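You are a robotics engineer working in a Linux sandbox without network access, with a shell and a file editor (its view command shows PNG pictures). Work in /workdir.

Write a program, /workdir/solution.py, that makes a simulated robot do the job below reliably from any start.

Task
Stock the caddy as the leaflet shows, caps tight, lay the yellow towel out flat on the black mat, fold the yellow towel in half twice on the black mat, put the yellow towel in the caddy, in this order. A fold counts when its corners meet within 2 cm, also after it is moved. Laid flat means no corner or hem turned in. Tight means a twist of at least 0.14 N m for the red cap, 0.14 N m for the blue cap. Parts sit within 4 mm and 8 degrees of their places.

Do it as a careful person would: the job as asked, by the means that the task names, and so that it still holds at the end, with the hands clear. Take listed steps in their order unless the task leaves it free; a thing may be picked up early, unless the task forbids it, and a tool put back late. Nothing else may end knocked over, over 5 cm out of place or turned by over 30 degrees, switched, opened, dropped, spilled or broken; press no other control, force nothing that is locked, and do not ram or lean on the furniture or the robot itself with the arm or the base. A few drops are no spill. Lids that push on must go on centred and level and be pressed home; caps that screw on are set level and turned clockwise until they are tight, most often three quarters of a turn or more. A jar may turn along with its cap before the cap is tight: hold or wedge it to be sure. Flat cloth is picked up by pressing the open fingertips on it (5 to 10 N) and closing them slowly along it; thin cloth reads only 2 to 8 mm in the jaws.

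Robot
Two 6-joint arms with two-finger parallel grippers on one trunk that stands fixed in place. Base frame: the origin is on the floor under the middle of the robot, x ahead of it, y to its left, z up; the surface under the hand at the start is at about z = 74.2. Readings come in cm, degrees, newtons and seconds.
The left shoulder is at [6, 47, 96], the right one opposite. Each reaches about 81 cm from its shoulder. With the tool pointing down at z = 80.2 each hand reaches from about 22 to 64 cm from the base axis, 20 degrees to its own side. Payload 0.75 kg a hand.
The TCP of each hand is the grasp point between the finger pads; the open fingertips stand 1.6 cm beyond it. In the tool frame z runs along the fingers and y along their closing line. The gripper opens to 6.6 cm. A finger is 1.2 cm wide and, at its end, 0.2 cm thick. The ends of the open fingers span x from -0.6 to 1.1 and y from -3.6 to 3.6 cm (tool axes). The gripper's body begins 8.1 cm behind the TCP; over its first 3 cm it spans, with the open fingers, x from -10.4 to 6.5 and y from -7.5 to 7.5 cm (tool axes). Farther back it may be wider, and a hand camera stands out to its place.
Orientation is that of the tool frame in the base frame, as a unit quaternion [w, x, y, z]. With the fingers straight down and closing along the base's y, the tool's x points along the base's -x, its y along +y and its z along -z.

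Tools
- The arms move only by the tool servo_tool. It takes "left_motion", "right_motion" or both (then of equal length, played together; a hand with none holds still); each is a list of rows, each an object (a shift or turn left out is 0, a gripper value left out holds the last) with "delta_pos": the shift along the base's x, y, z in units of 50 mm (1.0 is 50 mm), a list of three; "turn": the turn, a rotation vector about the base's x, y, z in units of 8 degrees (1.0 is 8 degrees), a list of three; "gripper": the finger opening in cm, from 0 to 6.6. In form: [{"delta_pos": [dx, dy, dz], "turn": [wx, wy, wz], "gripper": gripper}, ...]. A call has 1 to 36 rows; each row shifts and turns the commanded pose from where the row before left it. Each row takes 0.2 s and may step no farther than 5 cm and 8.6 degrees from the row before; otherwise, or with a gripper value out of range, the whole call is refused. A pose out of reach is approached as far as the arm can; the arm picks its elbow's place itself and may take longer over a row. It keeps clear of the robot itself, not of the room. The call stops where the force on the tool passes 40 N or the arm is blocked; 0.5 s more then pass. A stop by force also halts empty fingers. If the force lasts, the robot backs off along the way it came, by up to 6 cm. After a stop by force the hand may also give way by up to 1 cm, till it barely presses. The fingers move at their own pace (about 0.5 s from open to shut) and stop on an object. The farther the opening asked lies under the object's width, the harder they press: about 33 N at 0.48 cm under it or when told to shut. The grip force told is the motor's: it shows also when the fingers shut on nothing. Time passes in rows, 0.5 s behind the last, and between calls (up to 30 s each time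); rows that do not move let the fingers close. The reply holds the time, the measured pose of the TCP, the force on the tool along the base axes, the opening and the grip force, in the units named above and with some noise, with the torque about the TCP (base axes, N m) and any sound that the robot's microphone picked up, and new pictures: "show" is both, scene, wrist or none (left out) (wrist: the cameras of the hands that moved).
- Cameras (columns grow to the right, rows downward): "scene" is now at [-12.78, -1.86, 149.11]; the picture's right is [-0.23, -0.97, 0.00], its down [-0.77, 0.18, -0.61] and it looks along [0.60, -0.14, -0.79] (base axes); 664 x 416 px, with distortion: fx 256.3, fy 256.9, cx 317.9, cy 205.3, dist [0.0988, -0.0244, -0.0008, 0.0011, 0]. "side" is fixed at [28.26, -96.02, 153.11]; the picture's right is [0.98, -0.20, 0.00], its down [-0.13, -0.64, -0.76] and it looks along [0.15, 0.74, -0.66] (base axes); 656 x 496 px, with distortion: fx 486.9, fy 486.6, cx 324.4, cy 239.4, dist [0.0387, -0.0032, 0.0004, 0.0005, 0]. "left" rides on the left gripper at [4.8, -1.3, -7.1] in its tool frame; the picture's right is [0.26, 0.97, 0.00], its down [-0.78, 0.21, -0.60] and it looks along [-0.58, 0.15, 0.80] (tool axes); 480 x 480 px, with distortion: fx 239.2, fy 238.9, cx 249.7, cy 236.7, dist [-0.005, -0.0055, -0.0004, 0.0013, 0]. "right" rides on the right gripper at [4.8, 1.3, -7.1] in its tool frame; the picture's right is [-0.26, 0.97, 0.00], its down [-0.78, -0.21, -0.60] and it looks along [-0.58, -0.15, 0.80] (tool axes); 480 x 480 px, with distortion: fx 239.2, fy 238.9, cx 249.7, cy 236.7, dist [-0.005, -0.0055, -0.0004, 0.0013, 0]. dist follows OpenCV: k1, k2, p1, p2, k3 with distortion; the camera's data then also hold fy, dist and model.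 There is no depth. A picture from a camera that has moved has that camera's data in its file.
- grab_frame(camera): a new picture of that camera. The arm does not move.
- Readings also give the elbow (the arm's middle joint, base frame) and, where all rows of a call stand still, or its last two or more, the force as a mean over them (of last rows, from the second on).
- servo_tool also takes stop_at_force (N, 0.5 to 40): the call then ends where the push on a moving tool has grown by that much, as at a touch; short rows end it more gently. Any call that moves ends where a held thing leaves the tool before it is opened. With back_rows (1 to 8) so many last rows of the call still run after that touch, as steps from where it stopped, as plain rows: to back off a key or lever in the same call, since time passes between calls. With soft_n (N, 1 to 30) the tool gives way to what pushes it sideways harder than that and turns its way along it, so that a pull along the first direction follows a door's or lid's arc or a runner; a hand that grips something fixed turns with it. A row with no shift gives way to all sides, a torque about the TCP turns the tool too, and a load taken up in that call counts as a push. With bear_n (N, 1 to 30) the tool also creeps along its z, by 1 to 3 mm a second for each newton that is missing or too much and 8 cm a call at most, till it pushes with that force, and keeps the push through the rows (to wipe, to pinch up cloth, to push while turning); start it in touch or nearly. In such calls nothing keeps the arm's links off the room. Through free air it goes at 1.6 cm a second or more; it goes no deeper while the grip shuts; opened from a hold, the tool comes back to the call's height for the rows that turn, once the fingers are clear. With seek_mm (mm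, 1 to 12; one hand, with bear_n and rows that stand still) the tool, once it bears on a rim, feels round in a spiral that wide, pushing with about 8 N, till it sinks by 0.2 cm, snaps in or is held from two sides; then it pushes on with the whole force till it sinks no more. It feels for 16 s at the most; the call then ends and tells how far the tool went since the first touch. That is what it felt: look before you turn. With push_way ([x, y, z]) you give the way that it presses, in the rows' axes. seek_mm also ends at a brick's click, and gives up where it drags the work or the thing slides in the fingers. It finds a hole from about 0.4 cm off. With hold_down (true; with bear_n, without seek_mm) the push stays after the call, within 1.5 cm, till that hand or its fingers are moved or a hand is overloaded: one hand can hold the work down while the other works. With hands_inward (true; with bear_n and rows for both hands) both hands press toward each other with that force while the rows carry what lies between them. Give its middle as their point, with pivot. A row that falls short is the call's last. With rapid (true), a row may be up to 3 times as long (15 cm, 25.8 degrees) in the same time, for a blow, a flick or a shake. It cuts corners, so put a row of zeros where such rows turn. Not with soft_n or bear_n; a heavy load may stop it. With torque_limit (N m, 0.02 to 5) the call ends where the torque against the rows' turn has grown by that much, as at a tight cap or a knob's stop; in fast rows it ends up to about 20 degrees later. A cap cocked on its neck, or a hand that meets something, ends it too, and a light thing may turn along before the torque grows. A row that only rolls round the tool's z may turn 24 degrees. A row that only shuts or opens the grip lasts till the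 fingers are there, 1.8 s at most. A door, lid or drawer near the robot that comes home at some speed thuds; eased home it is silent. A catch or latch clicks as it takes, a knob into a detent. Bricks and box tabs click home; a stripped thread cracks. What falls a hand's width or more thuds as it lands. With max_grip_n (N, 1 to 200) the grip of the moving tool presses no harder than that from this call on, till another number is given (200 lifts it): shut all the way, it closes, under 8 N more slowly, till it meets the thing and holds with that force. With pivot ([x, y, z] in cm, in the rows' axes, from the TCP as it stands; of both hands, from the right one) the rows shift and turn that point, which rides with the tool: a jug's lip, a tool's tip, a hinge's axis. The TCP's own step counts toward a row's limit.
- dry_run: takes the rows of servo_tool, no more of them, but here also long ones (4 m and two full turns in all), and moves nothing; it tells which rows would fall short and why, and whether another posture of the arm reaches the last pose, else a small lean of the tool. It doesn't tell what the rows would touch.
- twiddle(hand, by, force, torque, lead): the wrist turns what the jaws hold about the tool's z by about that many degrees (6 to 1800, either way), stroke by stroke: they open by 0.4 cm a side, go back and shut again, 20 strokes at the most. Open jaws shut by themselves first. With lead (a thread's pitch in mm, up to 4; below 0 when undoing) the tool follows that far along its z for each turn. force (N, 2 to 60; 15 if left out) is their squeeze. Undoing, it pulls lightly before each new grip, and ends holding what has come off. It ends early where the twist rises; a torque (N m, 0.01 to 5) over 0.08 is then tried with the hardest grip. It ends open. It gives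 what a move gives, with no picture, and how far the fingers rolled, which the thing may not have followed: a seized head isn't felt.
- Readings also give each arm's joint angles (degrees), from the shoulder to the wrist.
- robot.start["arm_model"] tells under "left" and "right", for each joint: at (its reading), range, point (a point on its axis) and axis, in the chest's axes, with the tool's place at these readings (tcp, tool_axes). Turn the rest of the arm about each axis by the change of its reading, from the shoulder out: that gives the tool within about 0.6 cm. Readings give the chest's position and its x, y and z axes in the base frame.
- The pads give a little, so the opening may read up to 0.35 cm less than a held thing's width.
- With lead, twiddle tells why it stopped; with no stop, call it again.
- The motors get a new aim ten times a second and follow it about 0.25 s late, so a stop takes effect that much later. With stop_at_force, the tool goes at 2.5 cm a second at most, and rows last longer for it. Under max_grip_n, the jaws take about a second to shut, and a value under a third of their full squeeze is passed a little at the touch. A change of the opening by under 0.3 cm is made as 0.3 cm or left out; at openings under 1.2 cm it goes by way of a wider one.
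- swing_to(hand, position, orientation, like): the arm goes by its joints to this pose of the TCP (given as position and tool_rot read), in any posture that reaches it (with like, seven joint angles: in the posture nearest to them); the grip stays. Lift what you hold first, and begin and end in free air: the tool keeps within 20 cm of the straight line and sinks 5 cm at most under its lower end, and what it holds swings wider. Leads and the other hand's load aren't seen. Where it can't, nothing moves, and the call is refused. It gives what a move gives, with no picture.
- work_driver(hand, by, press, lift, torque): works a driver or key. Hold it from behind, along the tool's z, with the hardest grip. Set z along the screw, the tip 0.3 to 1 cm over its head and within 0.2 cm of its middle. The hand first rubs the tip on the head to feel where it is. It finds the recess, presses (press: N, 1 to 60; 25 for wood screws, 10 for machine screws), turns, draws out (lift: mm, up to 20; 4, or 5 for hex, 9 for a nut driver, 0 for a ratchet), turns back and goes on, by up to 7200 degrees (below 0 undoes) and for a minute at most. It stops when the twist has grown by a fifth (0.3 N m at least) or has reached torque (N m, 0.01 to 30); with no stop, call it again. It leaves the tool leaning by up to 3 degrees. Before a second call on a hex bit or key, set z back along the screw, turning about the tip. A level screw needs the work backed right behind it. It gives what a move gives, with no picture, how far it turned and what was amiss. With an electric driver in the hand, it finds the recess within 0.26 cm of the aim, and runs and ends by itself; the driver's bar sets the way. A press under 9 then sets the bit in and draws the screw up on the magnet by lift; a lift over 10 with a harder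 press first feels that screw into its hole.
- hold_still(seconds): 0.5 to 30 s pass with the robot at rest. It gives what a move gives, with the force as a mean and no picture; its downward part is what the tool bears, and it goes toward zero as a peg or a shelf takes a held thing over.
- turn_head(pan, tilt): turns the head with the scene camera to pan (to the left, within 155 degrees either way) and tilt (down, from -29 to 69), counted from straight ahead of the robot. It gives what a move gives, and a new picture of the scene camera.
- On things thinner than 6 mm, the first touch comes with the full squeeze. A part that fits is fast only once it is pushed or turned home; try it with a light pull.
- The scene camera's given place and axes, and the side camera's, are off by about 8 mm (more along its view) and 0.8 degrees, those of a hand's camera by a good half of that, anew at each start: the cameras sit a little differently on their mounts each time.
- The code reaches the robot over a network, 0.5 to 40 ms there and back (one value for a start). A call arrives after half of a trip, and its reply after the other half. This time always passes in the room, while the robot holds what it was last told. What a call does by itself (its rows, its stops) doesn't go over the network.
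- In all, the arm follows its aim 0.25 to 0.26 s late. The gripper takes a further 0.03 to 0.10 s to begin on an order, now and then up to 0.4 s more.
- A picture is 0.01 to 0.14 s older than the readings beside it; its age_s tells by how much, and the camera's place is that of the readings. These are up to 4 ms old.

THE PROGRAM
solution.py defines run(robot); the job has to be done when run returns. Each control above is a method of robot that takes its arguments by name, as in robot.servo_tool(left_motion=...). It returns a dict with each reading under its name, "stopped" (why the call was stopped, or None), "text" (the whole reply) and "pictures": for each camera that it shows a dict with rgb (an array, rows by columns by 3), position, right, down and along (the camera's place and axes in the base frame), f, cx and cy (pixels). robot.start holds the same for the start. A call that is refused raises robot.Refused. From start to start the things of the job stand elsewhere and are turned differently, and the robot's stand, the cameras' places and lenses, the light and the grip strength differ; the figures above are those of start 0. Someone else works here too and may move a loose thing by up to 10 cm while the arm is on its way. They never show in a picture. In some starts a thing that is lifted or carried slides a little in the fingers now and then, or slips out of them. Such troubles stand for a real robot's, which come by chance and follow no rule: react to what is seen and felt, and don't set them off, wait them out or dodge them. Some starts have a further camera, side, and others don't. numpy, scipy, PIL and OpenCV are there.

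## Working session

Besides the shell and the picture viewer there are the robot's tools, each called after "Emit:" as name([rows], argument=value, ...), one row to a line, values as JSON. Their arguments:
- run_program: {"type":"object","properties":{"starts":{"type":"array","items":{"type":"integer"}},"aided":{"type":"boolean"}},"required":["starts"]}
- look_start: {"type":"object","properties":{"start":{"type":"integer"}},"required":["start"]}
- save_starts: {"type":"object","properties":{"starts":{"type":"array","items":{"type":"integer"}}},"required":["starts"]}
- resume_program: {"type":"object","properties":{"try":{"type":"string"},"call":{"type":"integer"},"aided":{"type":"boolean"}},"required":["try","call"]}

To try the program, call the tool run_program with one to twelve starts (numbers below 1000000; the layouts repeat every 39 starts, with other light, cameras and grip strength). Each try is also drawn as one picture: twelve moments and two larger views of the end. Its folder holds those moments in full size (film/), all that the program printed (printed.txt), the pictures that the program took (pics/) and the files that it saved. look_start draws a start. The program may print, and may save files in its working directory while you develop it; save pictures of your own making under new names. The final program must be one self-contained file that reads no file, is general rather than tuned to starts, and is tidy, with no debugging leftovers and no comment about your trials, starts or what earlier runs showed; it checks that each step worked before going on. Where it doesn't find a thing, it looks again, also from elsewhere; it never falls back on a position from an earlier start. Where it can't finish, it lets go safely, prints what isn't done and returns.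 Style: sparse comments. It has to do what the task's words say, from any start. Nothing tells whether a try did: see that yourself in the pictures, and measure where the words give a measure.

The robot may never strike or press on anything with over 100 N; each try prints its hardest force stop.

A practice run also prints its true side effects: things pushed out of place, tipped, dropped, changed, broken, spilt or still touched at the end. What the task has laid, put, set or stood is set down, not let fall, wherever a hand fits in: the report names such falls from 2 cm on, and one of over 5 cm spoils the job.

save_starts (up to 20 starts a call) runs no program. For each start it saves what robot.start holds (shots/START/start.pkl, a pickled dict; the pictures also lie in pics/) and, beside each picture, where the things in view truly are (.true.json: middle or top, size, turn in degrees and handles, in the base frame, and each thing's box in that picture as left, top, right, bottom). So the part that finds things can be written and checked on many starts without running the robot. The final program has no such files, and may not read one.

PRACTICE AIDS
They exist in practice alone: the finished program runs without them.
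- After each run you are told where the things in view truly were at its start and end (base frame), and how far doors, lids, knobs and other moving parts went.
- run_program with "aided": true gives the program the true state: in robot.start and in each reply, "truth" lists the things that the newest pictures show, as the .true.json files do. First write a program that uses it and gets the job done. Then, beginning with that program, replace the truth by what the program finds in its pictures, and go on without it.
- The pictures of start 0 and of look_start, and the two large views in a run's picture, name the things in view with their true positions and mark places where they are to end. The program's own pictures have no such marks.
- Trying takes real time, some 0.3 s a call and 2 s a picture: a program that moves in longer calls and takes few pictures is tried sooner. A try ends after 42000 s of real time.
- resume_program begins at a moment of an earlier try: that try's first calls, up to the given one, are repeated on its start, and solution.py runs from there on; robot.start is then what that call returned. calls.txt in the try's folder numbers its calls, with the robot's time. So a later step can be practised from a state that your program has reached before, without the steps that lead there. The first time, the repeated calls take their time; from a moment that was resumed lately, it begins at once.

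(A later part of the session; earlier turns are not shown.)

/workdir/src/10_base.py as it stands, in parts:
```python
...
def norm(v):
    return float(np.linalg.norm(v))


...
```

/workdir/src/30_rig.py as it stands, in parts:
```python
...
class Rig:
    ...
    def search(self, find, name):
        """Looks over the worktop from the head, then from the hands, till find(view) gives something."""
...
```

```bash
cd /workdir; grep -l "yaw\|ahead - 45" dev/cloth_v1[0-3].py; ls -la dev/cloth_v1[0-4]*.py; ls runs/048_start7; sed -n '/def fold_again/,/def stow/p' dev/cloth_v13.py | grep -v "#dbg"; sed -n '/ ends /,$p' runs/048_start7/notes.txt | cut -c1-170 | sed -n '14,60p'
```

```text
dev/cloth_v10.py
dev/cloth_v11.py
dev/cloth_v12.py
dev/cloth_v13.py
-rw-r--r-- 1 agent agent 35770 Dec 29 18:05 dev/cloth_v10.py
-rw-r--r-- 1 agent agent 35005 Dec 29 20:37 dev/cloth_v11.py
-rw-r--r-- 1 agent agent 38809 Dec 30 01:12 dev/cloth_v12.py
-rw-r--r-- 1 agent agent 38664 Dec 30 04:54 dev/cloth_v13.py
-rw-r--r-- 1 agent agent 43068 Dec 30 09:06 dev/cloth_v14.py
-rw-r--r-- 1 agent agent 41655 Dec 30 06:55 dev/cloth_v14a.py
cal.pkl
calls.txt
film
film.png
log.pkl
notes.txt
pics
printed.txt
solution.py
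    def fold_again(self, corners, ahead):
        """Takes the near end of the strip over onto the far one. The hands work close together, so they lean apart."""
        rig, (left, right) = self.rig, self.rig.arms
        along, across, inward = heading(ahead), heading(ahead + 90), heading(ahead + 135)
        pair = Tuck(corners[0], ahead + 45, "stack", 2.4, WIDE_OPEN)
        spine = Hold(corners[3], ahead - 45, "tip", ahead, 2.4, -1.0 * across, ahead - 90, 33, 0.3)
        start = self.take_corners(right, pair)
        self.slants[right] = 34 * across
        self.lead({right: [(start + 3 * UP, ahead + 45)]})
        self.pinch({left: spine})
        self.slants[left] = -self.slants[right]
        apart, middle = max((spine.point + spine.grip - start) @ across - 1, 10.0), np.mean(corners, 0)
        draw = (max(self.near + 5, 33) - middle[0]) * along
        mark, start = Hold(corners[1] + draw, ahead + 135, "square"), start + ((middle + draw - start) @ along) * along

        def over(by, height, yaw):
            point = start + by * along + height * UP
            self.lead({left: [(point + apart * across, ahead - 90)], right: [(point, ahead + yaw)]}, 2.0)

        for leg in ((-10.5, 10.5, 45), (-5, 12, 45), (1, 12, 55), (5.5, 9.5, 55)):
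            over(*leg)
        mark.find(rig.look(right))
        corner = mark.point - 0.7 * along + 0.2 * across
        end = corner + (pair.grip @ heading(pair.way) + 5.3) * inward
        over(7.5, 8, -45)
        self.lead({left: [(end + 10.2 * across + 1.5 * along + 3.5 * UP, ahead - 90)], right: [(end + 3.5 * UP, ahead - 45)]}, 1.5)
        self.release(left, rise=1.6, lift=5.0)
        self.guide({left: fingertips(left) + vec(-4, 8, 5)})
        rig.park(left)
        self.slants = {right: 30 * inward}
        self.lead({right: [(end + 3.3 * UP, ahead - 45)]}, 1.5)
        self.release(right, at={right: end}, rise=2.0, opening=5.0)
        self.slants = {}
        tip = self.pat(right, corner, ahead + 135)

    def stow(self, corners, ahead, bay):
476 @anchored right open 0.51 top 76.0 own [[33.2,-19.9,74.6],[33.7,-19.9,76.0],[65.1,-17.6,74.7],[65.1,-18.5,74.3]]
477 sweep 6.59 anchor slid [-0.10 0.43 -0.02] 
478 @swept right open 0.51 top 75.8 own [[33.2,-19.9,74.5],[33.5,-20.0,75.6],[65.1,-17.6,74.7],[65.1,-18.5,74.3]]
480 @ironed right open 0.51 top 75.8 own [[33.3,-19.8,74.6],[33.5,-20.3,75.4],[65.1,-17.6,74.7],[65.1,-18.5,74.3]]
482 @survey 561.88 open 0.51 top 75.8 own [[33.3,-19.8,74.6],[33.5,-20.3,75.4],[65.1,-17.6,74.7],[65.1,-18.5,74.3]]
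482 state 561.88 2.92 [15.32 32.10 14.25 33.78] 1.66 True 619.80 [33.75 -20.75] [65.75 -18.25] [66.00 -4.00] [32.25 -5.50]
484 find stack [33.45 -20.65 74.40] [-0.30 0.10 0.00] 7.11 107.30 [1.17 1.78 0.00]
489 pressed [0.18 0.07 -0.07] [34.43 -18.95 74.27]
491 squeeze 23.70 24.00
492 @shut right open 0.48 top 76.9 own [[33.6,-19.0,75.6],[33.8,-19.2,75.2],[64.9,-18.1,74.9],[65.0,-18.5,74.3]]
493 grip [0.98 1.70 0.00] 0.32 23.40
494 led [35.44 -17.10 80.27] 0.32
495 @peeled 0.00 open 0.46 top 82.5 own [[34.9,-17.3,81.7],[35.0,-17.6,81.4],[64.4,-18.4,75.0],[64.6,-18.8,74.3]]
496 led [33.85 -18.46 77.39] 0.29
497 @leant right open 0.46 top 79.8 own [[33.3,-19.4,78.1],[33.5,-19.4,77.7],[64.1,-18.5,74.9],[64.3,-18.9,74.3]]
499 find tip [31.85 -7.30 74.40] [-0.40 -1.80 0.00] 8.13 99.44 [2.45 -0.88 0.00]
504 pressed [-0.08 0.01 -0.43] [32.73 -8.28 74.63]
505 sweep 0.83 anchor slid [-0.31 -0.73 -0.04] 
506 squeeze 14.90 14.90
507 @shut left open 0.45 top 79.6 own [[33.1,-19.6,77.9],[33.3,-19.5,77.5],[63.9,-18.4,74.9],[64.1,-18.8,74.3]]
508 grip [2.53 -0.89 0.00] 0.29 2.30
509 led [23.03 -9.27 83.03] [23.51 -19.20 84.45] 0.29 0.19
510 led [28.53 -8.84 85.78] [28.56 -19.16 86.01] 0.29 0.19
511 led [34.62 -8.48 85.57] [34.55 -18.76 85.77] 0.29 0.19
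512 led [38.85 -8.26 83.10] [38.96 -18.59 83.47] 0.29 0.19
513 find square [51.46 -23.01 74.40] [1.55 -3.95 0.00] 2.33 96.82 [-2.08 1.88 0.00]
513 @end [51.46 -23.01 74.40] [0.98 1.70 0.00] [45.39 -18.01 74.40] 10.00 open 0.27 top 85.9 own [[38.6,-19.6,84.2],[38.7,-19.5,83.8],[50.9,-22.4,75.0],[51.0,-22.8,74.3]]
514 led [40.59 -8.59 81.70] [40.66 -18.04 81.92] 0.29 0.19
515 led [45.86 -7.82 77.21] [44.55 -17.44 77.30] 0.29 0.19
518 @down left open 0.26 top 78.9 own [[44.2,-16.8,78.8],[43.8,-16.8,78.7],[50.9,-22.4,75.0],[51.0,-22.8,74.3]]
519 open [0.69 0.66 -0.11]
521 @freed left open 0.26 top 78.9 own [[44.4,-17.1,78.8],[44.1,-17.0,78.7],[50.9,-22.4,75.0],[51.0,-22.8,74.3]]
524 led [45.13 -17.95 77.02] 0.29
526 @down right open 0.26 top 77.9 own [[45.3,-17.0,77.9],[44.9,-17.0,77.9],[50.9,-22.4,75.0],[51.0,-22.8,74.3]]
527 open [0.00 0.04 -0.06]
529 @freed right open 0.26 top 78.0 own [[50.4,-21.3,76.8],[51.6,-21.8,76.3],[50.8,-22.4,75.0],[51.0,-22.8,74.3]]
531 find tip [50.65 -23.34 74.40] [-0.10 -0.50 0.00] -9.10 95.98 [-1.48 1.34 0.00]
536 pressed [-0.18 0.03 0.21] [49.21 -21.89 74.59]
539 @patted right open 0.26 top 78.1 own [[50.6,-21.5,75.1],[51.9,-22.0,75.2],[50.9,-22.4,74.9],[51.0,-22.9,74.3]]
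539 protrusion [-0.10 -0.50 0.00] 0.51
541 @survey 288.94 open 0.26 top 78.1 own [[50.6,-21.5,75.1],[51.9,-22.0,75.2],[50.9,-22.4,74.9],[51.0,-22.9,74.3]]
541 state 288.94 0.00 [16.50 16.00 15.26 16.82] 0.93 True 694.00 [36.00 -23.00] [52.00 -23.25] [52.50 -8.00] [35.75 -6.50]
544 find stack [50.50 -23.55 74.40] [-1.50 -0.30 0.00] -13.61 106.73 [-1.37 2.17 0.00]
549 pressed [-0.15 -0.20 -0.18] [49.30 -21.17 74.38]
551 squeeze 23.80 24.70
552 @shut right open 0.23 top 78.5 own [[50.0,-21.0,78.5],[51.7,-21.2,76.6],[50.7,-21.0,76.7],[51.5,-22.3,74.7]]
553 grip [-1.20 2.38 0.00] 0.42 23.80
```

```bash
cd /workdir; ls runs | grep -E "^02[2-5]"; d=$(ls -d runs/024*); cat $d/notes.txt 2>/dev/null | cut -c1-170 | tail -40; ls $d/pics | grep png | tail -30 | tr '\n' ' '
```

```text
022_start10
023_start10
024_start10
025_start10
58 pressed [-0.16 0.09 -0.67] [32.36 2.17 74.87]
59 sweep 0.63 anchor slid [0.70 -0.22 -0.07] 
60 @shut left open 0.48 top 76.3 own [[31.1,0.6,74.2],[31.0,0.6,74.6],[30.4,-28.6,74.3],[31.4,-28.9,74.7]]
61 grip [1.97 -3.23 0.00] 0.22 30.50
62 led [44.35 7.49 106.62] [33.11 6.71 107.46] 0.26 0.22
64 @hang  open 0.11 top 108.3 own [[31.3,7.0,106.9],[31.1,7.0,107.2],[30.4,7.1,77.0],[34.2,4.5,74.9]]
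65 led [43.89 -12.86 98.24] [33.02 -12.91 98.71] 0.26 0.22
67 @drawn  open 0.24 top 99.7 own [[31.4,-12.8,98.0],[31.2,-12.7,98.3],[30.8,-1.8,75.6],[35.1,0.9,74.4]]
68 led [43.93 7.12 108.60] [33.25 6.77 107.73] 0.26 0.22
70 @hang  open 0.1 top 110.3 own [[31.4,7.0,107.1],[31.2,7.1,107.5],[32.0,11.7,77.9],[39.4,12.5,76.1]]
71 led [44.00 -12.77 98.21] [32.76 -12.81 98.67] 0.26 0.22
73 @drawn  open 0.25 top 99.7 own [[31.2,-12.8,98.0],[31.0,-12.6,98.3],[30.6,-1.6,75.6],[36.2,1.9,74.4]]
74 led [43.52 -6.83 79.13] [32.70 -5.89 78.16] 0.26 0.22
76 @over  open 0.3 top 80.1 own [[30.9,-5.7,77.6],[30.7,-5.6,78.0],[30.9,-1.6,75.8],[37.5,1.1,74.7]]
77 find [48.51 -0.40 74.40] [2.50 -0.40 0.00] -5.85 95.51
77 end [48.51 -0.40 74.40] [-2.15 -1.71 0.00] [47.96 -2.12 74.40]
78 find [32.79 -0.80 74.40] [1.80 -0.80 0.00] -18.48 93.64
78 end [32.79 -0.80 74.40] [1.86 -3.30 0.00] [34.66 -1.63 74.40]
79 led [47.51 -2.08 75.31] [34.71 -1.31 75.28] 0.30 0.22
83 @down right open 0.28 top 76.6 own [[32.8,-0.9,74.4],[32.7,-1.4,75.0],[30.9,-1.6,75.7],[37.7,1.6,74.7]]
84 @down left open 0.28 top 76.6 own [[32.8,-0.9,74.4],[32.7,-1.4,75.0],[30.9,-1.6,75.7],[37.7,1.6,74.7]]
85 open [-0.52 0.49 0.06] [-0.08 -0.00 -0.22]
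87 @freed right open 0.31 top 76.5 own [[32.7,-1.1,74.6],[32.7,0.2,74.3],[30.8,-1.6,75.7],[38.4,1.9,74.5]]
88 @freed left open 0.31 top 76.5 own [[32.7,-1.1,74.6],[32.7,0.2,74.3],[30.8,-1.6,75.7],[38.4,1.9,74.5]]
91 @survey 331.56 open 0.31 top 76.5 own [[32.7,-1.1,74.6],[32.7,0.2,74.3],[30.8,-1.6,75.7],[38.4,1.9,74.5]]
91 quarter [16.16 18.51 15.78 17.27] -1.19 [31.00 -16.25 74.40] [49.50 -16.75 74.40] [50.50 -1.00 74.40] [33.25 -0.25 74.40]
93 @end right open 0.31 top 76.5 own [[32.7,-1.1,74.6],[32.7,0.2,74.3],[30.8,-1.6,75.7],[38.4,1.9,74.5]]
95 find [40.25 -16.50 74.40] [0.00 0.00 0.00] 0.55 181.85
100 pressed [-0.10 -0.09 -0.45] [40.37 -15.06 74.65]
101 sweep 0.81 anchor slid [0.71 -0.16 0.02] 
102 @shut right open 0.28 top 76.6 own [[32.7,-1.1,74.6],[32.7,0.2,74.3],[30.9,-1.6,75.8],[38.4,1.9,74.5]]
103 grip [0.16 3.69 0.00] 0.30 30.10
104 led [38.08 -37.79 81.65] 0.30
106 @rim  open 0.24 top 83.8 own [[30.5,-27.2,74.6],[30.2,-26.2,74.3],[28.0,-27.2,75.4],[35.8,-24.0,74.4]]
107 led [38.39 -51.10 76.89] 0.30
109 @laid  open 0.27 top 79.0 own [[30.9,-38.5,74.8],[30.4,-37.6,74.5],[28.1,-38.6,75.5],[36.0,-35.5,75.1]]
112 @down right open 0.28 top 77.3 own [[30.9,-38.5,74.8],[30.4,-37.6,74.5],[28.0,-38.6,75.5],[36.0,-35.6,75.1]]
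113 open [0.02 -0.12 -0.02]
115 @freed right open 0.29 top 77.1 own [[30.9,-38.5,74.9],[30.4,-37.6,74.5],[28.1,-38.6,75.6],[36.0,-35.5,75.1]]
117 @survey 312.75 open 0.29 top 77.1 own [[30.9,-38.5,74.9],[30.4,-37.6,74.5],[28.1,-38.6,75.6],[36.0,-35.5,75.1]]
455_right.png 459_left.png 466_left.png 470_scene.png 471_side.png 473_scene.png 474_side.png 476_scene.png 477_side.png 479_scene.png 480_side.png 482_scene.png 483_side.png 484_right.png 485_left.png 490_right.png 491_left.png 494_right.png 495_left.png 498_scene.png 500_right.png 502_right.png 509_right.png 512_scene.png 513_side.png 515_scene.png 516_side.png 519_right.png 522_right.png 524_scene.png 
```

```bash
cd /workdir; ls runs/024_start10/pics | grep png | tr '\n' ' '; cat dev/cr.py | head -20
```

```text
406_scene.png 407_scene.png 409_left.png 410_right.png 417_left.png 418_right.png 421_scene.png 422_side.png 424_scene.png 425_side.png 427_scene.png 428_side.png 430_scene.png 431_side.png 433_scene.png 434_side.png 435_left.png 436_right.png 439_left.png 440_right.png 443_left.png 444_right.png 446_scene.png 448_right.png 455_right.png 459_left.png 466_left.png 470_scene.png 471_side.png 473_scene.png 474_side.png 476_scene.png 477_side.png 479_scene.png 480_side.png 482_scene.png 483_side.png 484_right.png 485_left.png 490_right.png 491_left.png 494_right.png 495_left.png 498_scene.png 500_right.png 502_right.png 509_right.png 512_scene.png 513_side.png 515_scene.png 516_side.png 519_right.png 522_right.png 524_scene.png exec(open('/workdir/dev/lib.py').read())
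crops(sys.argv[1],[int(a) for a in sys.argv[2:]],int(os.environ.get('C',4)))
```

```bash
cd /workdir; python3 dev/cr.py 024_start10 470 471 473 474 476 477 479 480 482 483 484 498; ls -t v | head -2
```

```text
a1.png
a.pngTraceback (most recent call last):
  File "/workdir/dev/cr.py", line 2, in <module>
    crops(sys.argv[1],[int(a) for a in sys.argv[2:]],int(os.environ.get('C',4)))
    ~~~~~^^^^^^^^^^^^^^^^^^^^^^^^^^^^^^^^^^^^^^^^^^^^^^^^^^^^^^^^^^^^^^^^^^^^^^^
  File "<string>", line 68, in crops
ValueError: not enough values to unpack (expected 1, got 0)
```

```bash
cd /workdir; python3 - <<'E'
import cv2,numpy as np
d='runs/024_start10/pics/'
ims=[]
for n in (471,474,477,480,483):
    a=cv2.imread(d+f'{n}_side.png'); ims.append(cv2.resize(a[40:300,180:440],(360,360),interpolation=cv2.INTER_CUBIC))
r1=np.hstack(ims); ims=[]
for n in (470,473,476,479,482):
    a=cv2.imread(d+f'{n}_scene.png'); ims.append(cv2.resize(a[110:330,190:410],(360,360),interpolation=cv2.INTER_CUBIC))
cv2.imwrite('v/a.png',np.vstack([r1,np.hstack(ims)]))
E
```

```text
(no output)
```

View /workdir/v/a.png

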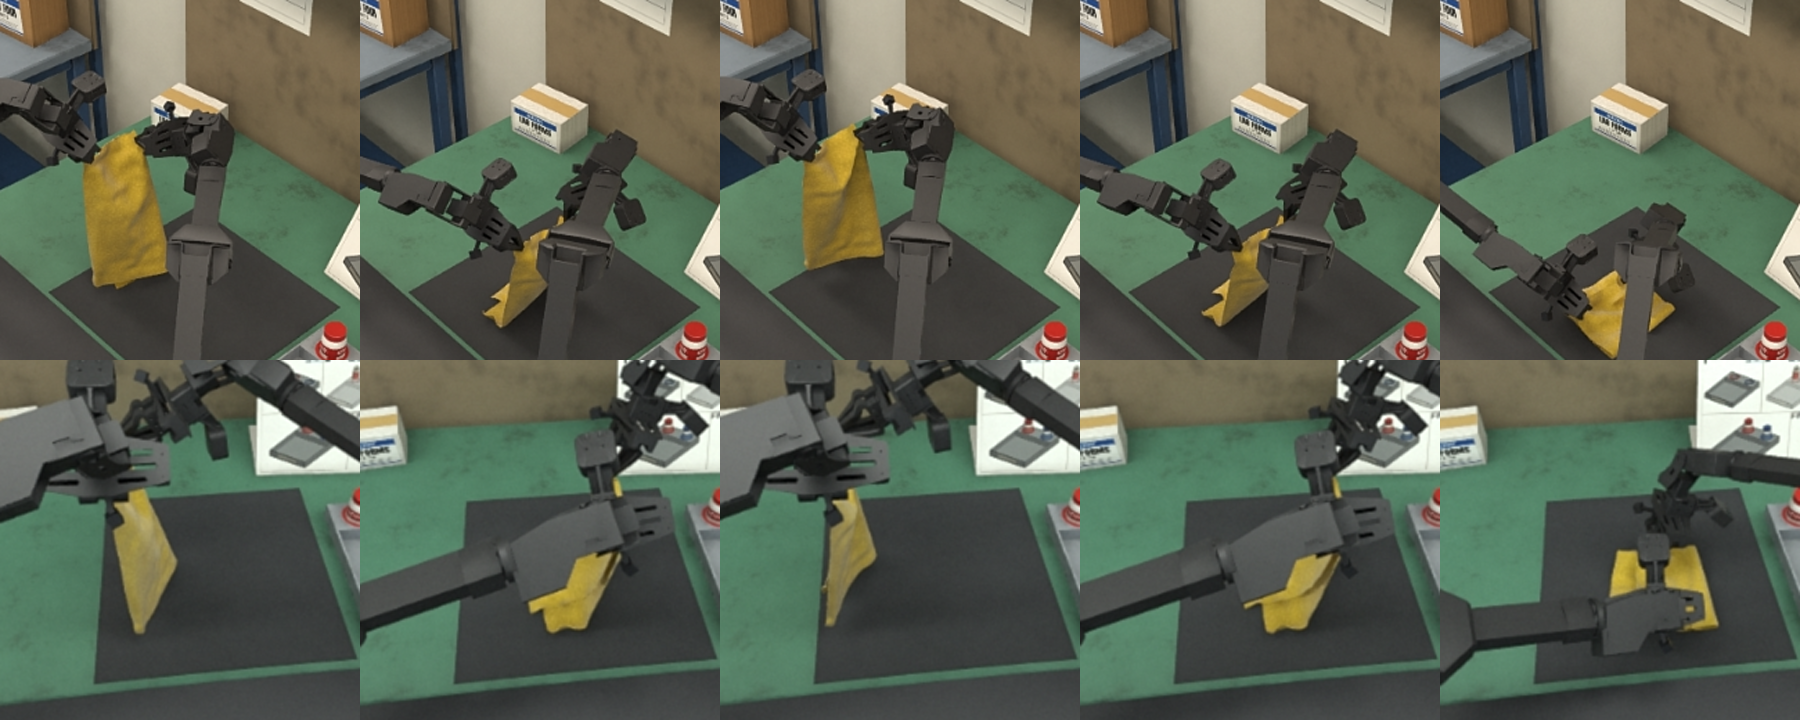

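```bash
cd /workdir; for s in 4 5 8 14 36; do echo "== $s"; awk '/errors/{f=1} f' runs/059_start$s/notes.txt | grep -E "find|pressed|@shut|@peeled|@hang|@down| grip|led" | cut -c1-165 | head -12; done
```

```text
== 4
635 find stack [47.30 -24.40 74.40] [-1.20 0.60 0.00] -6.72 132.55 [-0.53 1.33 0.00]
640 pressed [0.03 -0.08 0.11] [46.75 -22.99 74.09]
643 @shut right open 0.2 top 78.2 own [[41.3,-21.8,78.2],[46.5,-23.1,74.2],[47.0,-24.0,74.3],[45.7,-22.4,76.0]]
644 grip [-0.55 1.41 0.00] 0.33 18.80
645 led [42.74 -19.85 79.25] 0.33
646 @peeled 0.12 [46.06 -23.41 74.40] open 0.2 top 82.3 own [[35.5,-17.8,76.1],[46.7,-23.4,74.9],[43.4,-20.6,79.4],[42.0,-19.2,81.1]]
647 led [41.12 -16.07 99.86] 0.33
648 led [44.58 -38.12 96.27] 0.33
650 @hang  open 0.12 top 99.3 own [[49.3,-26.7,74.6],[44.3,-33.1,74.1],[43.7,-38.8,96.5],[44.9,-37.1,98.1]]
651 led [31.84 -50.85 76.89] 0.33
654 @down right open 0.24 top 79.3 own [[49.2,-28.2,75.8],[43.9,-33.1,74.1],[30.8,-51.6,75.3],[32.1,-50.0,77.0]]
662 pressed [-0.11 0.01 0.29] [31.88 -50.99 74.51]
== 5
633 find stack [52.20 -21.95 74.40] [-0.30 1.30 0.00] -11.25 127.41 [-0.78 1.59 0.00]
638 pressed [-0.14 -0.15 -0.42] [51.58 -20.21 74.62]
641 @shut right open 0.23 top 78.3 own [[52.6,-21.0,77.6],[52.4,-21.7,74.9],[53.5,-19.5,74.4],[50.6,-21.4,74.6]]
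642 grip [-0.62 1.74 0.00] 0.32 20.20
643 led [47.43 -17.39 78.88] 0.32
644 @peeled 0.18 [51.10 -20.78 74.40] open 0.23 top 82.2 own [[48.6,-17.8,81.8],[48.5,-18.6,79.2],[53.3,-19.6,74.5],[50.5,-21.5,74.6]]
645 led [44.99 -14.22 99.99] 0.32
646 led [43.64 -48.41 96.34] 0.31
648 @hang  open 0.15 top 99.9 own [[43.4,-48.5,99.5],[42.7,-48.1,97.1],[53.1,-41.9,74.3],[51.4,-42.5,74.8]]
649 led [31.05 -61.13 76.56] 0.31
652 @down right open 0.28 top 79.3 own [[30.6,-61.8,78.1],[29.9,-61.2,75.7],[51.3,-42.8,77.5],[49.7,-43.2,77.7]]
660 pressed [-0.09 0.21 -0.05] [30.98 -61.47 74.86]
== 8
580 find stack [49.85 -24.45 74.40] [-0.40 0.80 0.00] 3.72 100.09 [-1.66 1.62 0.00]
585 pressed [0.08 0.04 -0.20] [48.11 -22.87 74.40]
588 @shut right open 0.21 top 77.7 own [[48.9,-25.0,76.5],[47.4,-24.9,74.3],[48.7,-25.0,75.2],[47.8,-24.3,75.4]]
589 grip [-1.74 1.58 0.00] 0.50 20.20
590 led [44.23 -19.61 78.85] 0.50
591 @peeled 0.00 [47.79 -23.12 74.40] open 0.2 top 81.5 own [[45.0,-21.4,80.9],[44.6,-21.3,78.5],[44.7,-21.7,79.5],[43.8,-21.1,79.9]]
592 led [42.35 -16.11 99.26] 0.47
593 led [46.19 -52.47 96.07] 0.45
595 @hang  open 0.15 top 98.4 own [[43.3,-54.7,98.2],[37.3,-46.1,74.5],[43.1,-54.7,96.5],[43.8,-53.6,96.9]]
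596 led [33.59 -65.14 76.38] 0.45
599 @down right open 0.23 top 79.2 own [[30.1,-67.7,77.4],[36.9,-45.5,74.5],[30.1,-67.6,75.8],[30.8,-66.5,76.2]]
607 pressed [-0.16 0.16 0.05] [33.53 -65.70 74.75]
== 14
719 find stack [52.20 -22.30 74.40] [0.70 0.70 0.00] 9.27 92.98 [-2.17 -0.07 0.00]
724 pressed [-0.03 0.08 0.03] [50.07 -22.45 74.17]
727 @shut right open 0.24 top 77.9 own [[49.7,-22.1,74.3],[48.7,-21.2,74.4],[51.1,-23.5,75.5],[49.0,-21.7,76.7]]
728 grip [-2.13 -0.15 0.00] 0.23 18.90
729 led [45.90 -19.31 79.16] 0.23
730 @peeled 0.05 [49.39 -22.83 74.40] open 0.24 top 82.8 own [[49.0,-23.1,75.1],[48.7,-22.0,74.5],[47.1,-20.2,80.4],[44.9,-18.6,81.6]]
731 led [43.69 -16.22 99.72] 0.23
732 led [44.54 -42.78 96.41] 0.20
734 @hang  open 0.15 top 99.0 own [[51.5,-35.3,74.3],[51.4,-38.1,75.7],[43.8,-43.6,97.7],[45.5,-41.4,97.9]]
735 led [32.13 -55.62 76.73] 0.20
738 @down right open 0.28 top 79.5 own [[50.6,-36.3,74.5],[50.2,-38.0,77.4],[30.8,-56.6,76.5],[32.5,-54.4,77.0]]
746 pressed [-0.11 -0.11 0.20] [31.93 -55.73 74.60]
== 36
703 find stack [51.80 -21.30 74.40] [-1.20 0.20 0.00] 12.36 125.63 [-1.23 0.41 0.00]
708 pressed [-0.21 0.01 -0.18] [50.78 -20.90 74.38]
711 @shut right open 0.24 top 77.5 own [[49.5,-23.1,74.3],[51.4,-21.4,75.7],[50.9,-21.0,77.5],[50.6,-20.6,75.7]]
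712 grip [-1.02 0.40 0.00] 0.28 26.50
713 led [47.24 -17.75 78.87] 0.28
714 @peeled 0.11 [50.59 -21.24 74.40] open 0.24 top 82.0 own [[49.5,-23.1,74.3],[47.6,-18.2,80.1],[47.0,-17.7,82.0],[46.7,-17.5,80.2]]
715 led [45.03 -14.41 99.71] 0.28
716 led [49.51 -43.04 95.84] 0.28
718 @hang  open 0.11 top 98.8 own [[52.9,-36.5,74.4],[49.0,-43.7,97.1],[49.6,-42.8,98.8],[49.8,-42.6,97.1]]
719 led [36.97 -55.76 76.53] 0.28
722 @down right open 0.2 top 79.1 own [[50.0,-37.8,74.6],[36.2,-56.6,76.5],[36.9,-55.8,78.2],[37.1,-55.5,76.5]]
730 pressed [-0.15 -0.01 0.13] [36.95 -55.96 74.68]
```

```bash
cd /workdir; for s in 0 14 20 26 36; do echo "== $s"; sed '/ ends /q' runs/059_start$s/notes.txt | grep -E " (state|judged|FAIL|LATE|second)" | cut -c1-92; done
```

```text
== 0
245 state 233.50 -8.43 [25.38 10.77 18.92 5.22] 4.11 False 329.90 [47.00 19.25] [57.00 23.25
245 judged False False 0 0
338 second [39.25 0.75 74.40] 1.62 115.76 20.33
338 FAIL the towel doesn't open
346 state 552.88 15.20 [17.88 19.86 35.96 21.80] 3.20 False 466.40 [46.00 -14.75] [65.50 -18
346 judged False False 0 0
419 second [37.75 4.00 74.40] -14.42 121.02 26.84
449 state 842.31 0.00 [23.78 32.94 26.53 30.26] 2.08 False 601.70 [34.50 -9.25] [67.25 -12.7
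472 state 840.38 2.44 [22.50 33.08 26.87 30.57] 1.61 False 632.20 [34.50 -10.00] [67.50 -12.
472 judged False False 0 0
542 second [34.00 6.00 74.40] 3.78 113.42 29.48
570 state 1056.69 -1.26 [30.03 31.01 31.06 31.75] 1.50 False 766.70 [33.75 -14.25] [64.75 -1
578 state 1056.56 -1.29 [30.03 31.01 31.06 31.75] 1.49 False 776.90 [33.75 -14.25] [64.75 -1
578 judged True True 1.70 0.57
578 LATE
578 FAIL the towel doesn't come to lie flat
== 14
240 state 235.81 -9.46 [22.53 5.81 19.58 12.75] 3.09 False 321.40 [55.50 14.00] [60.75 11.50
240 judged False False 0 0
313 second [35.75 5.00 74.40] -11.62 118.10 28.47
341 state 980.94 0.00 [31.52 29.32 28.53 31.77] 1.55 False 454.80 [35.00 -15.50] [64.25 -13.
373 state 981.31 0.00 [31.76 29.83 28.27 31.52] 1.54 False 490.50 [34.75 -15.75] [64.50 -13.
373 judged True False 0.89 0.71
418 state 1076.75 1.74 [30.75 32.53 31.62 30.33] 1.17 True 541.70 [28.50 -25.25] [61.00 -23.
438 state 1081.50 1.74 [31.27 32.53 31.62 30.80] 1.13 True 567.10 [28.50 -25.25] [61.00 -23.
438 judged True True 0.49 1.09
468 state 1094.19 -1.97 [31.29 32.58 32.00 31.54] 1.09 False 602.40 [32.00 -13.50] [64.50 -1
476 state 1094.38 -2.05 [31.02 32.58 32.00 32.02] 1.04 False 612.60 [32.00 -13.50] [64.50 -1
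476 judged True True 1.01 0.76
508 state 1099.50 -1.53 [31.54 31.81 31.77 31.55] 1.55 True 650.20 [27.25 -25.25] [59.00 -27
528 state 1107.25 -1.58 [31.81 32.53 31.52 31.55] 1.50 True 674.00 [26.75 -25.50] [59.25 -27
528 judged True True 1.23 0.92
528 LATE
== 20
231 state 247.06 1.85 [23.61 16.17 17.50 5.15] 2.59 False 316.10 [54.50 4.00] [68.25 12.50] 
231 judged False False 0 0
338 second [41.25 -4.00 74.40] 8.75 126.87 24.69
368 state 978.50 -3.07 [30.92 33.05 28.54 31.50] 2.22 False 491.70 [34.25 -11.75] [67.25 -13
388 state 984.38 -3.12 [31.67 32.52 28.82 31.50] 2.13 False 517.10 [34.25 -12.50] [66.75 -13
388 judged True False 0.59 0.63
420 FAIL the towel is not in the fingers
424 state 1042.62 -1.61 [32.25 32.02 27.64 34.73] 1.52 True 562.90 [29.25 -35.50] [61.25 -36
432 state 1042.44 -1.59 [32.25 32.02 27.64 34.73] 1.52 True 574.90 [29.25 -35.50] [61.25 -36
432 judged True False 0.66 0.26
464 state 1049.56 -2.73 [31.77 32.52 28.55 33.55] 1.73 True 611.40 [27.50 -35.50] [60.00 -36
472 state 1049.69 -2.73 [31.77 32.04 28.61 33.84] 1.82 True 623.50 [27.50 -35.50] [59.50 -37
472 judged True False 0.74 0.32
503 state 1074.81 -2.25 [31.51 31.58 30.57 32.91] 1.60 True 659.50 [28.25 -35.00] [59.75 -37
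523 state 1080.81 -2.12 [31.03 32.35 30.57 33.14] 1.67 True 683.30 [27.50 -34.75] [59.75 -37
523 judged True False 1.11 1.16
523 LATE
== 26
252 state 247.69 -36.03 [22.89 3.91 22.53 11.01] 3.89 False 346.00 [58.75 9.50] [61.25 6.50]
252 judged False False 0 0
347 second [38.75 -1.50 74.40] 3.45 118.68 26.94
376 state 835.38 0.00 [19.20 32.76 27.76 31.77] 2.16 False 517.00 [35.00 -13.25] [67.75 -14.
399 state 843.56 -1.32 [23.11 32.80 28.28 28.07] 3.17 False 548.70 [34.50 -12.50] [67.25 -14
399 judged False False 0 0
495 second [37.50 6.00 74.40] -10.16 117.51 31.09
523 state 1053.06 -2.45 [30.90 31.52 30.83 30.78] 1.61 False 725.00 [35.75 -14.00] [67.25 -1
543 state 1071.38 -2.45 [31.06 32.02 30.80 31.79] 1.21 False 748.00 [35.75 -13.75] [67.75 -1
543 judged True True 1.05 1.14
543 LATE
575 state 1090.62 2.16 [31.25 32.30 31.55 31.06] 1.19 True 785.90 [31.75 -31.25] [64.00 -29.
595 state 1089.00 2.14 [31.51 32.55 32.12 30.58] 1.15 True 812.30 [32.00 -31.50] [64.50 -29.
595 judged True True 0.50 0.43
595 LATE
== 36
248 state 256.62 -29.74 [20.08 8.36 18.31 13.99] 3.14 False 333.70 [54.75 20.25] [60.00 13.7
248 judged False False 0 0
321 second [39.75 7.00 74.40] -5.28 116.35 29.93
349 state 983.81 5.71 [26.27 33.16 28.75 30.75] 2.46 False 464.50 [39.00 -15.00] [72.00 -11.
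372 state 998.00 4.97 [26.37 32.64 28.93 32.22] 2.72 False 495.90 [39.00 -15.00] [71.50 -12.
392 state 1002.44 4.40 [28.55 32.91 28.71 31.17] 1.86 False 521.00 [39.00 -15.00] [71.75 -11
392 judged True False 0.82 0.64
422 state 1057.19 0.73 [30.55 31.75 30.62 30.75] 1.85 False 555.30 [38.00 -15.25] [69.75 -15
442 state 1070.00 1.93 [31.26 32.77 30.62 30.75] 1.19 False 579.80 [37.00 -16.00] [69.75 -15
442 judged True True 0.47 0.38
473 state 1093.25 0.00 [31.52 31.76 31.50 32.26] 1.59 True 615.60 [33.00 -25.50] [64.75 -26.
481 state 1093.44 0.00 [31.75 31.76 31.50 31.77] 1.67 True 625.90 [33.00 -25.50] [64.75 -26.
481 judged True False 0.36 0.71
512 state 1097.75 -1.61 [31.75 30.83 31.77 32.08] 1.75 True 660.40 [32.25 -25.75] [63.00 -28
532 state 1107.00 -2.03 [32.05 33.03 31.51 32.06] 1.06 True 684.00 [29.25 -27.00] [62.25 -28
532 judged True True 0.44 0.07
532 LATE
```

```bash
cd /workdir; cat > dev/t78.py <<'E'
import sys,re,json,glob,numpy as np
def own(l):
    m=re.search(r'own (\[\[.*\]\])',l); return np.array(json.loads(m.group(1))) if m else None
for run in sys.argv[1:]:
  for d in sorted(glob.glob(f'runs/{run}_start*'),key=lambda s:int(s.split('start')[1])):
    L=open(d+'/notes.txt').read().split('\n')
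    for i,l in enumerate(L):
        if ' judged True' in l:
            s=[k for k in range(i) if '@survey' in L[k]][-1]; c=own(L[s]); w=L[s+1].replace('[',' ').replace(']',' ').split()
            sd=[np.linalg.norm((c[k]-c[k-1])[:2]) for k in range(4)]; dg=[np.linalg.norm((c[k]-c[k-2])[:2]) for k in range(2)]
            print(d[5:].replace('start',''),w[10][:3],'mat',w[9][0],'open',L[s].split()[4],'min side %.1f diag %.1f zmax %.1f'%(min(sd),min(dg),c[:,2].max()-74.2),'| area',w[2][:-3],'side',min(map(float,w[4:8])),'stray',w[8],l.split('True',1)[1])
E
python3 dev/t78.py 059 051 | grep "mat T"
```

```text
059_2 532 mat T open 0.99 min side 31.7 diag 45.3 zmax 1.2 | area 1089 side 30.75 stray 1.42  True 0.36 0.36
059_2 111 mat T open 0.96 min side 30.6 diag 44.4 zmax 0.7 | area 1060 side 30.33 stray 1.37  True 0.51 0.53
059_4 577 mat T open 0.99 min side 31.8 diag 45.3 zmax 0.4 | area 1102 side 31.08 stray 1.56  True 0.31 0.27
059_5 584 mat T open 0.99 min side 31.3 diag 44.6 zmax 0.9 | area 1093 side 31.27 stray 1.09  True 0.51 0.78
059_7 522 mat T open 1.0 min side 31.9 diag 45.4 zmax 1.0 | area 1116 side 32.25 stray 0.75  True 0.45 0.40
059_8 524 mat T open 0.98 min side 31.2 diag 44.9 zmax 0.9 | area 1076 side 30.78 stray 1.13  True 0.30 0.50
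059_12 547 mat T open 1.0 min side 30.3 diag 44.3 zmax 1.5 | area 1090 side 31.51 stray 0.97  True 0.86 0.43
059_14 567 mat T open 0.97 min side 30.5 diag 43.3 zmax 0.9 | area 1081 side 30.8 stray 1.13  True 0.49 1.09
059_14 674 mat T open 1.0 min side 30.8 diag 43.4 zmax 1.0 | area 1107 side 31.52 stray 1.50  True 1.23 0.92
059_20 574 mat T open 0.95 min side 29.2 diag 43.3 zmax 1.2 | area 1042 side 27.64 stray 1.52  False 0.66 0.26
059_20 623 mat T open 0.96 min side 29.2 diag 42.9 zmax 0.7 | area 1049 side 28.61 stray 1.82  False 0.74 0.32
059_20 683 mat T open 0.99 min side 30.3 diag 42.7 zmax 1.8 | area 1080 side 30.57 stray 1.67  False 1.11 1.16
059_26 812 mat T open 0.97 min side 30.8 diag 43.9 zmax 1.5 | area 1089 side 30.58 stray 1.15  True 0.50 0.43
059_27 568 mat T open 0.97 min side 30.6 diag 44.3 zmax 1.5 | area 1072 side 30.5 stray 1.37  True 0.60 0.67
059_27 108 mat T open 0.96 min side 31.0 diag 43.5 zmax 1.2 | area 1076 side 30.8 stray 2.08  False 0.79 0.36
059_27 112 mat T open 0.98 min side 31.5 diag 44.2 zmax 1.5 | area 1093 side 31.29 stray 2.07  False 0.79 0.21
059_36 625 mat T open 0.98 min side 31.2 diag 44.7 zmax 1.6 | area 1093 side 31.5 stray 1.67  False 0.36 0.71
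059_36 684 mat T open 0.99 min side 32.1 diag 45.3 zmax 1.4 | area 1107 side 31.51 stray 1.06  True 0.44 0.07
051_1 714 mat T open 0.96 min side 30.1 diag 43.4 zmax 0.9 | area 1080 side 31.04 stray 1.21  True 0.69 0.96
051_2 607 mat T open 0.98 min side 31.2 diag 43.6 zmax 1.1 | area 1092 side 31.0 stray 1.05  True 1.03 0.50
051_2 736 mat T open 0.98 min side 29.8 diag 43.5 zmax 0.7 | area 1082 side 30.29 stray 1.65  False 0.64 0.95
051_4 544 mat T open 1.0 min side 32.1 diag 45.5 zmax 0.8 | area 1104 side 32.08 stray 0.91  True 0.35 0.18
051_5 563 mat T open 0.97 min side 31.6 diag 45.2 zmax 1.0 | area 1074 side 31.0 stray 1.09  True 0.42 0.30
051_9 535 mat T open 0.99 min side 31.3 diag 44.7 zmax 1.1 | area 1098 side 31.27 stray 1.17  True 0.66 0.30
051_10 760 mat T open 0.99 min side 29.8 diag 43.6 zmax 1.5 | area 1090 side 31.25 stray 1.90  False 1.79 0.32
051_20 526 mat T open 0.98 min side 31.3 diag 44.6 zmax 1.4 | area 1067 side 31.0 stray 1.00  True 0.64 0.26
051_21 649 mat T open 0.98 min side 31.0 diag 44.5 zmax 1.3 | area 1077 side 31.0 stray 1.58  True 0.71 0.66
051_26 573 mat T open 0.99 min side 31.5 diag 45.3 zmax 0.6 | area 1094 side 32.02 stray 0.91  True 0.15 0.71
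051_27 528 mat T open 0.98 min side 31.0 diag 44.8 zmax 0.7 | area 1080 side 30.77 stray 1.15  True 0.38 0.77
051_29 767 mat T open 0.98 min side 28.6 diag 42.6 zmax 1.1 | area 1072 side 29.76 stray 1.43  False 1.52 1.20
```

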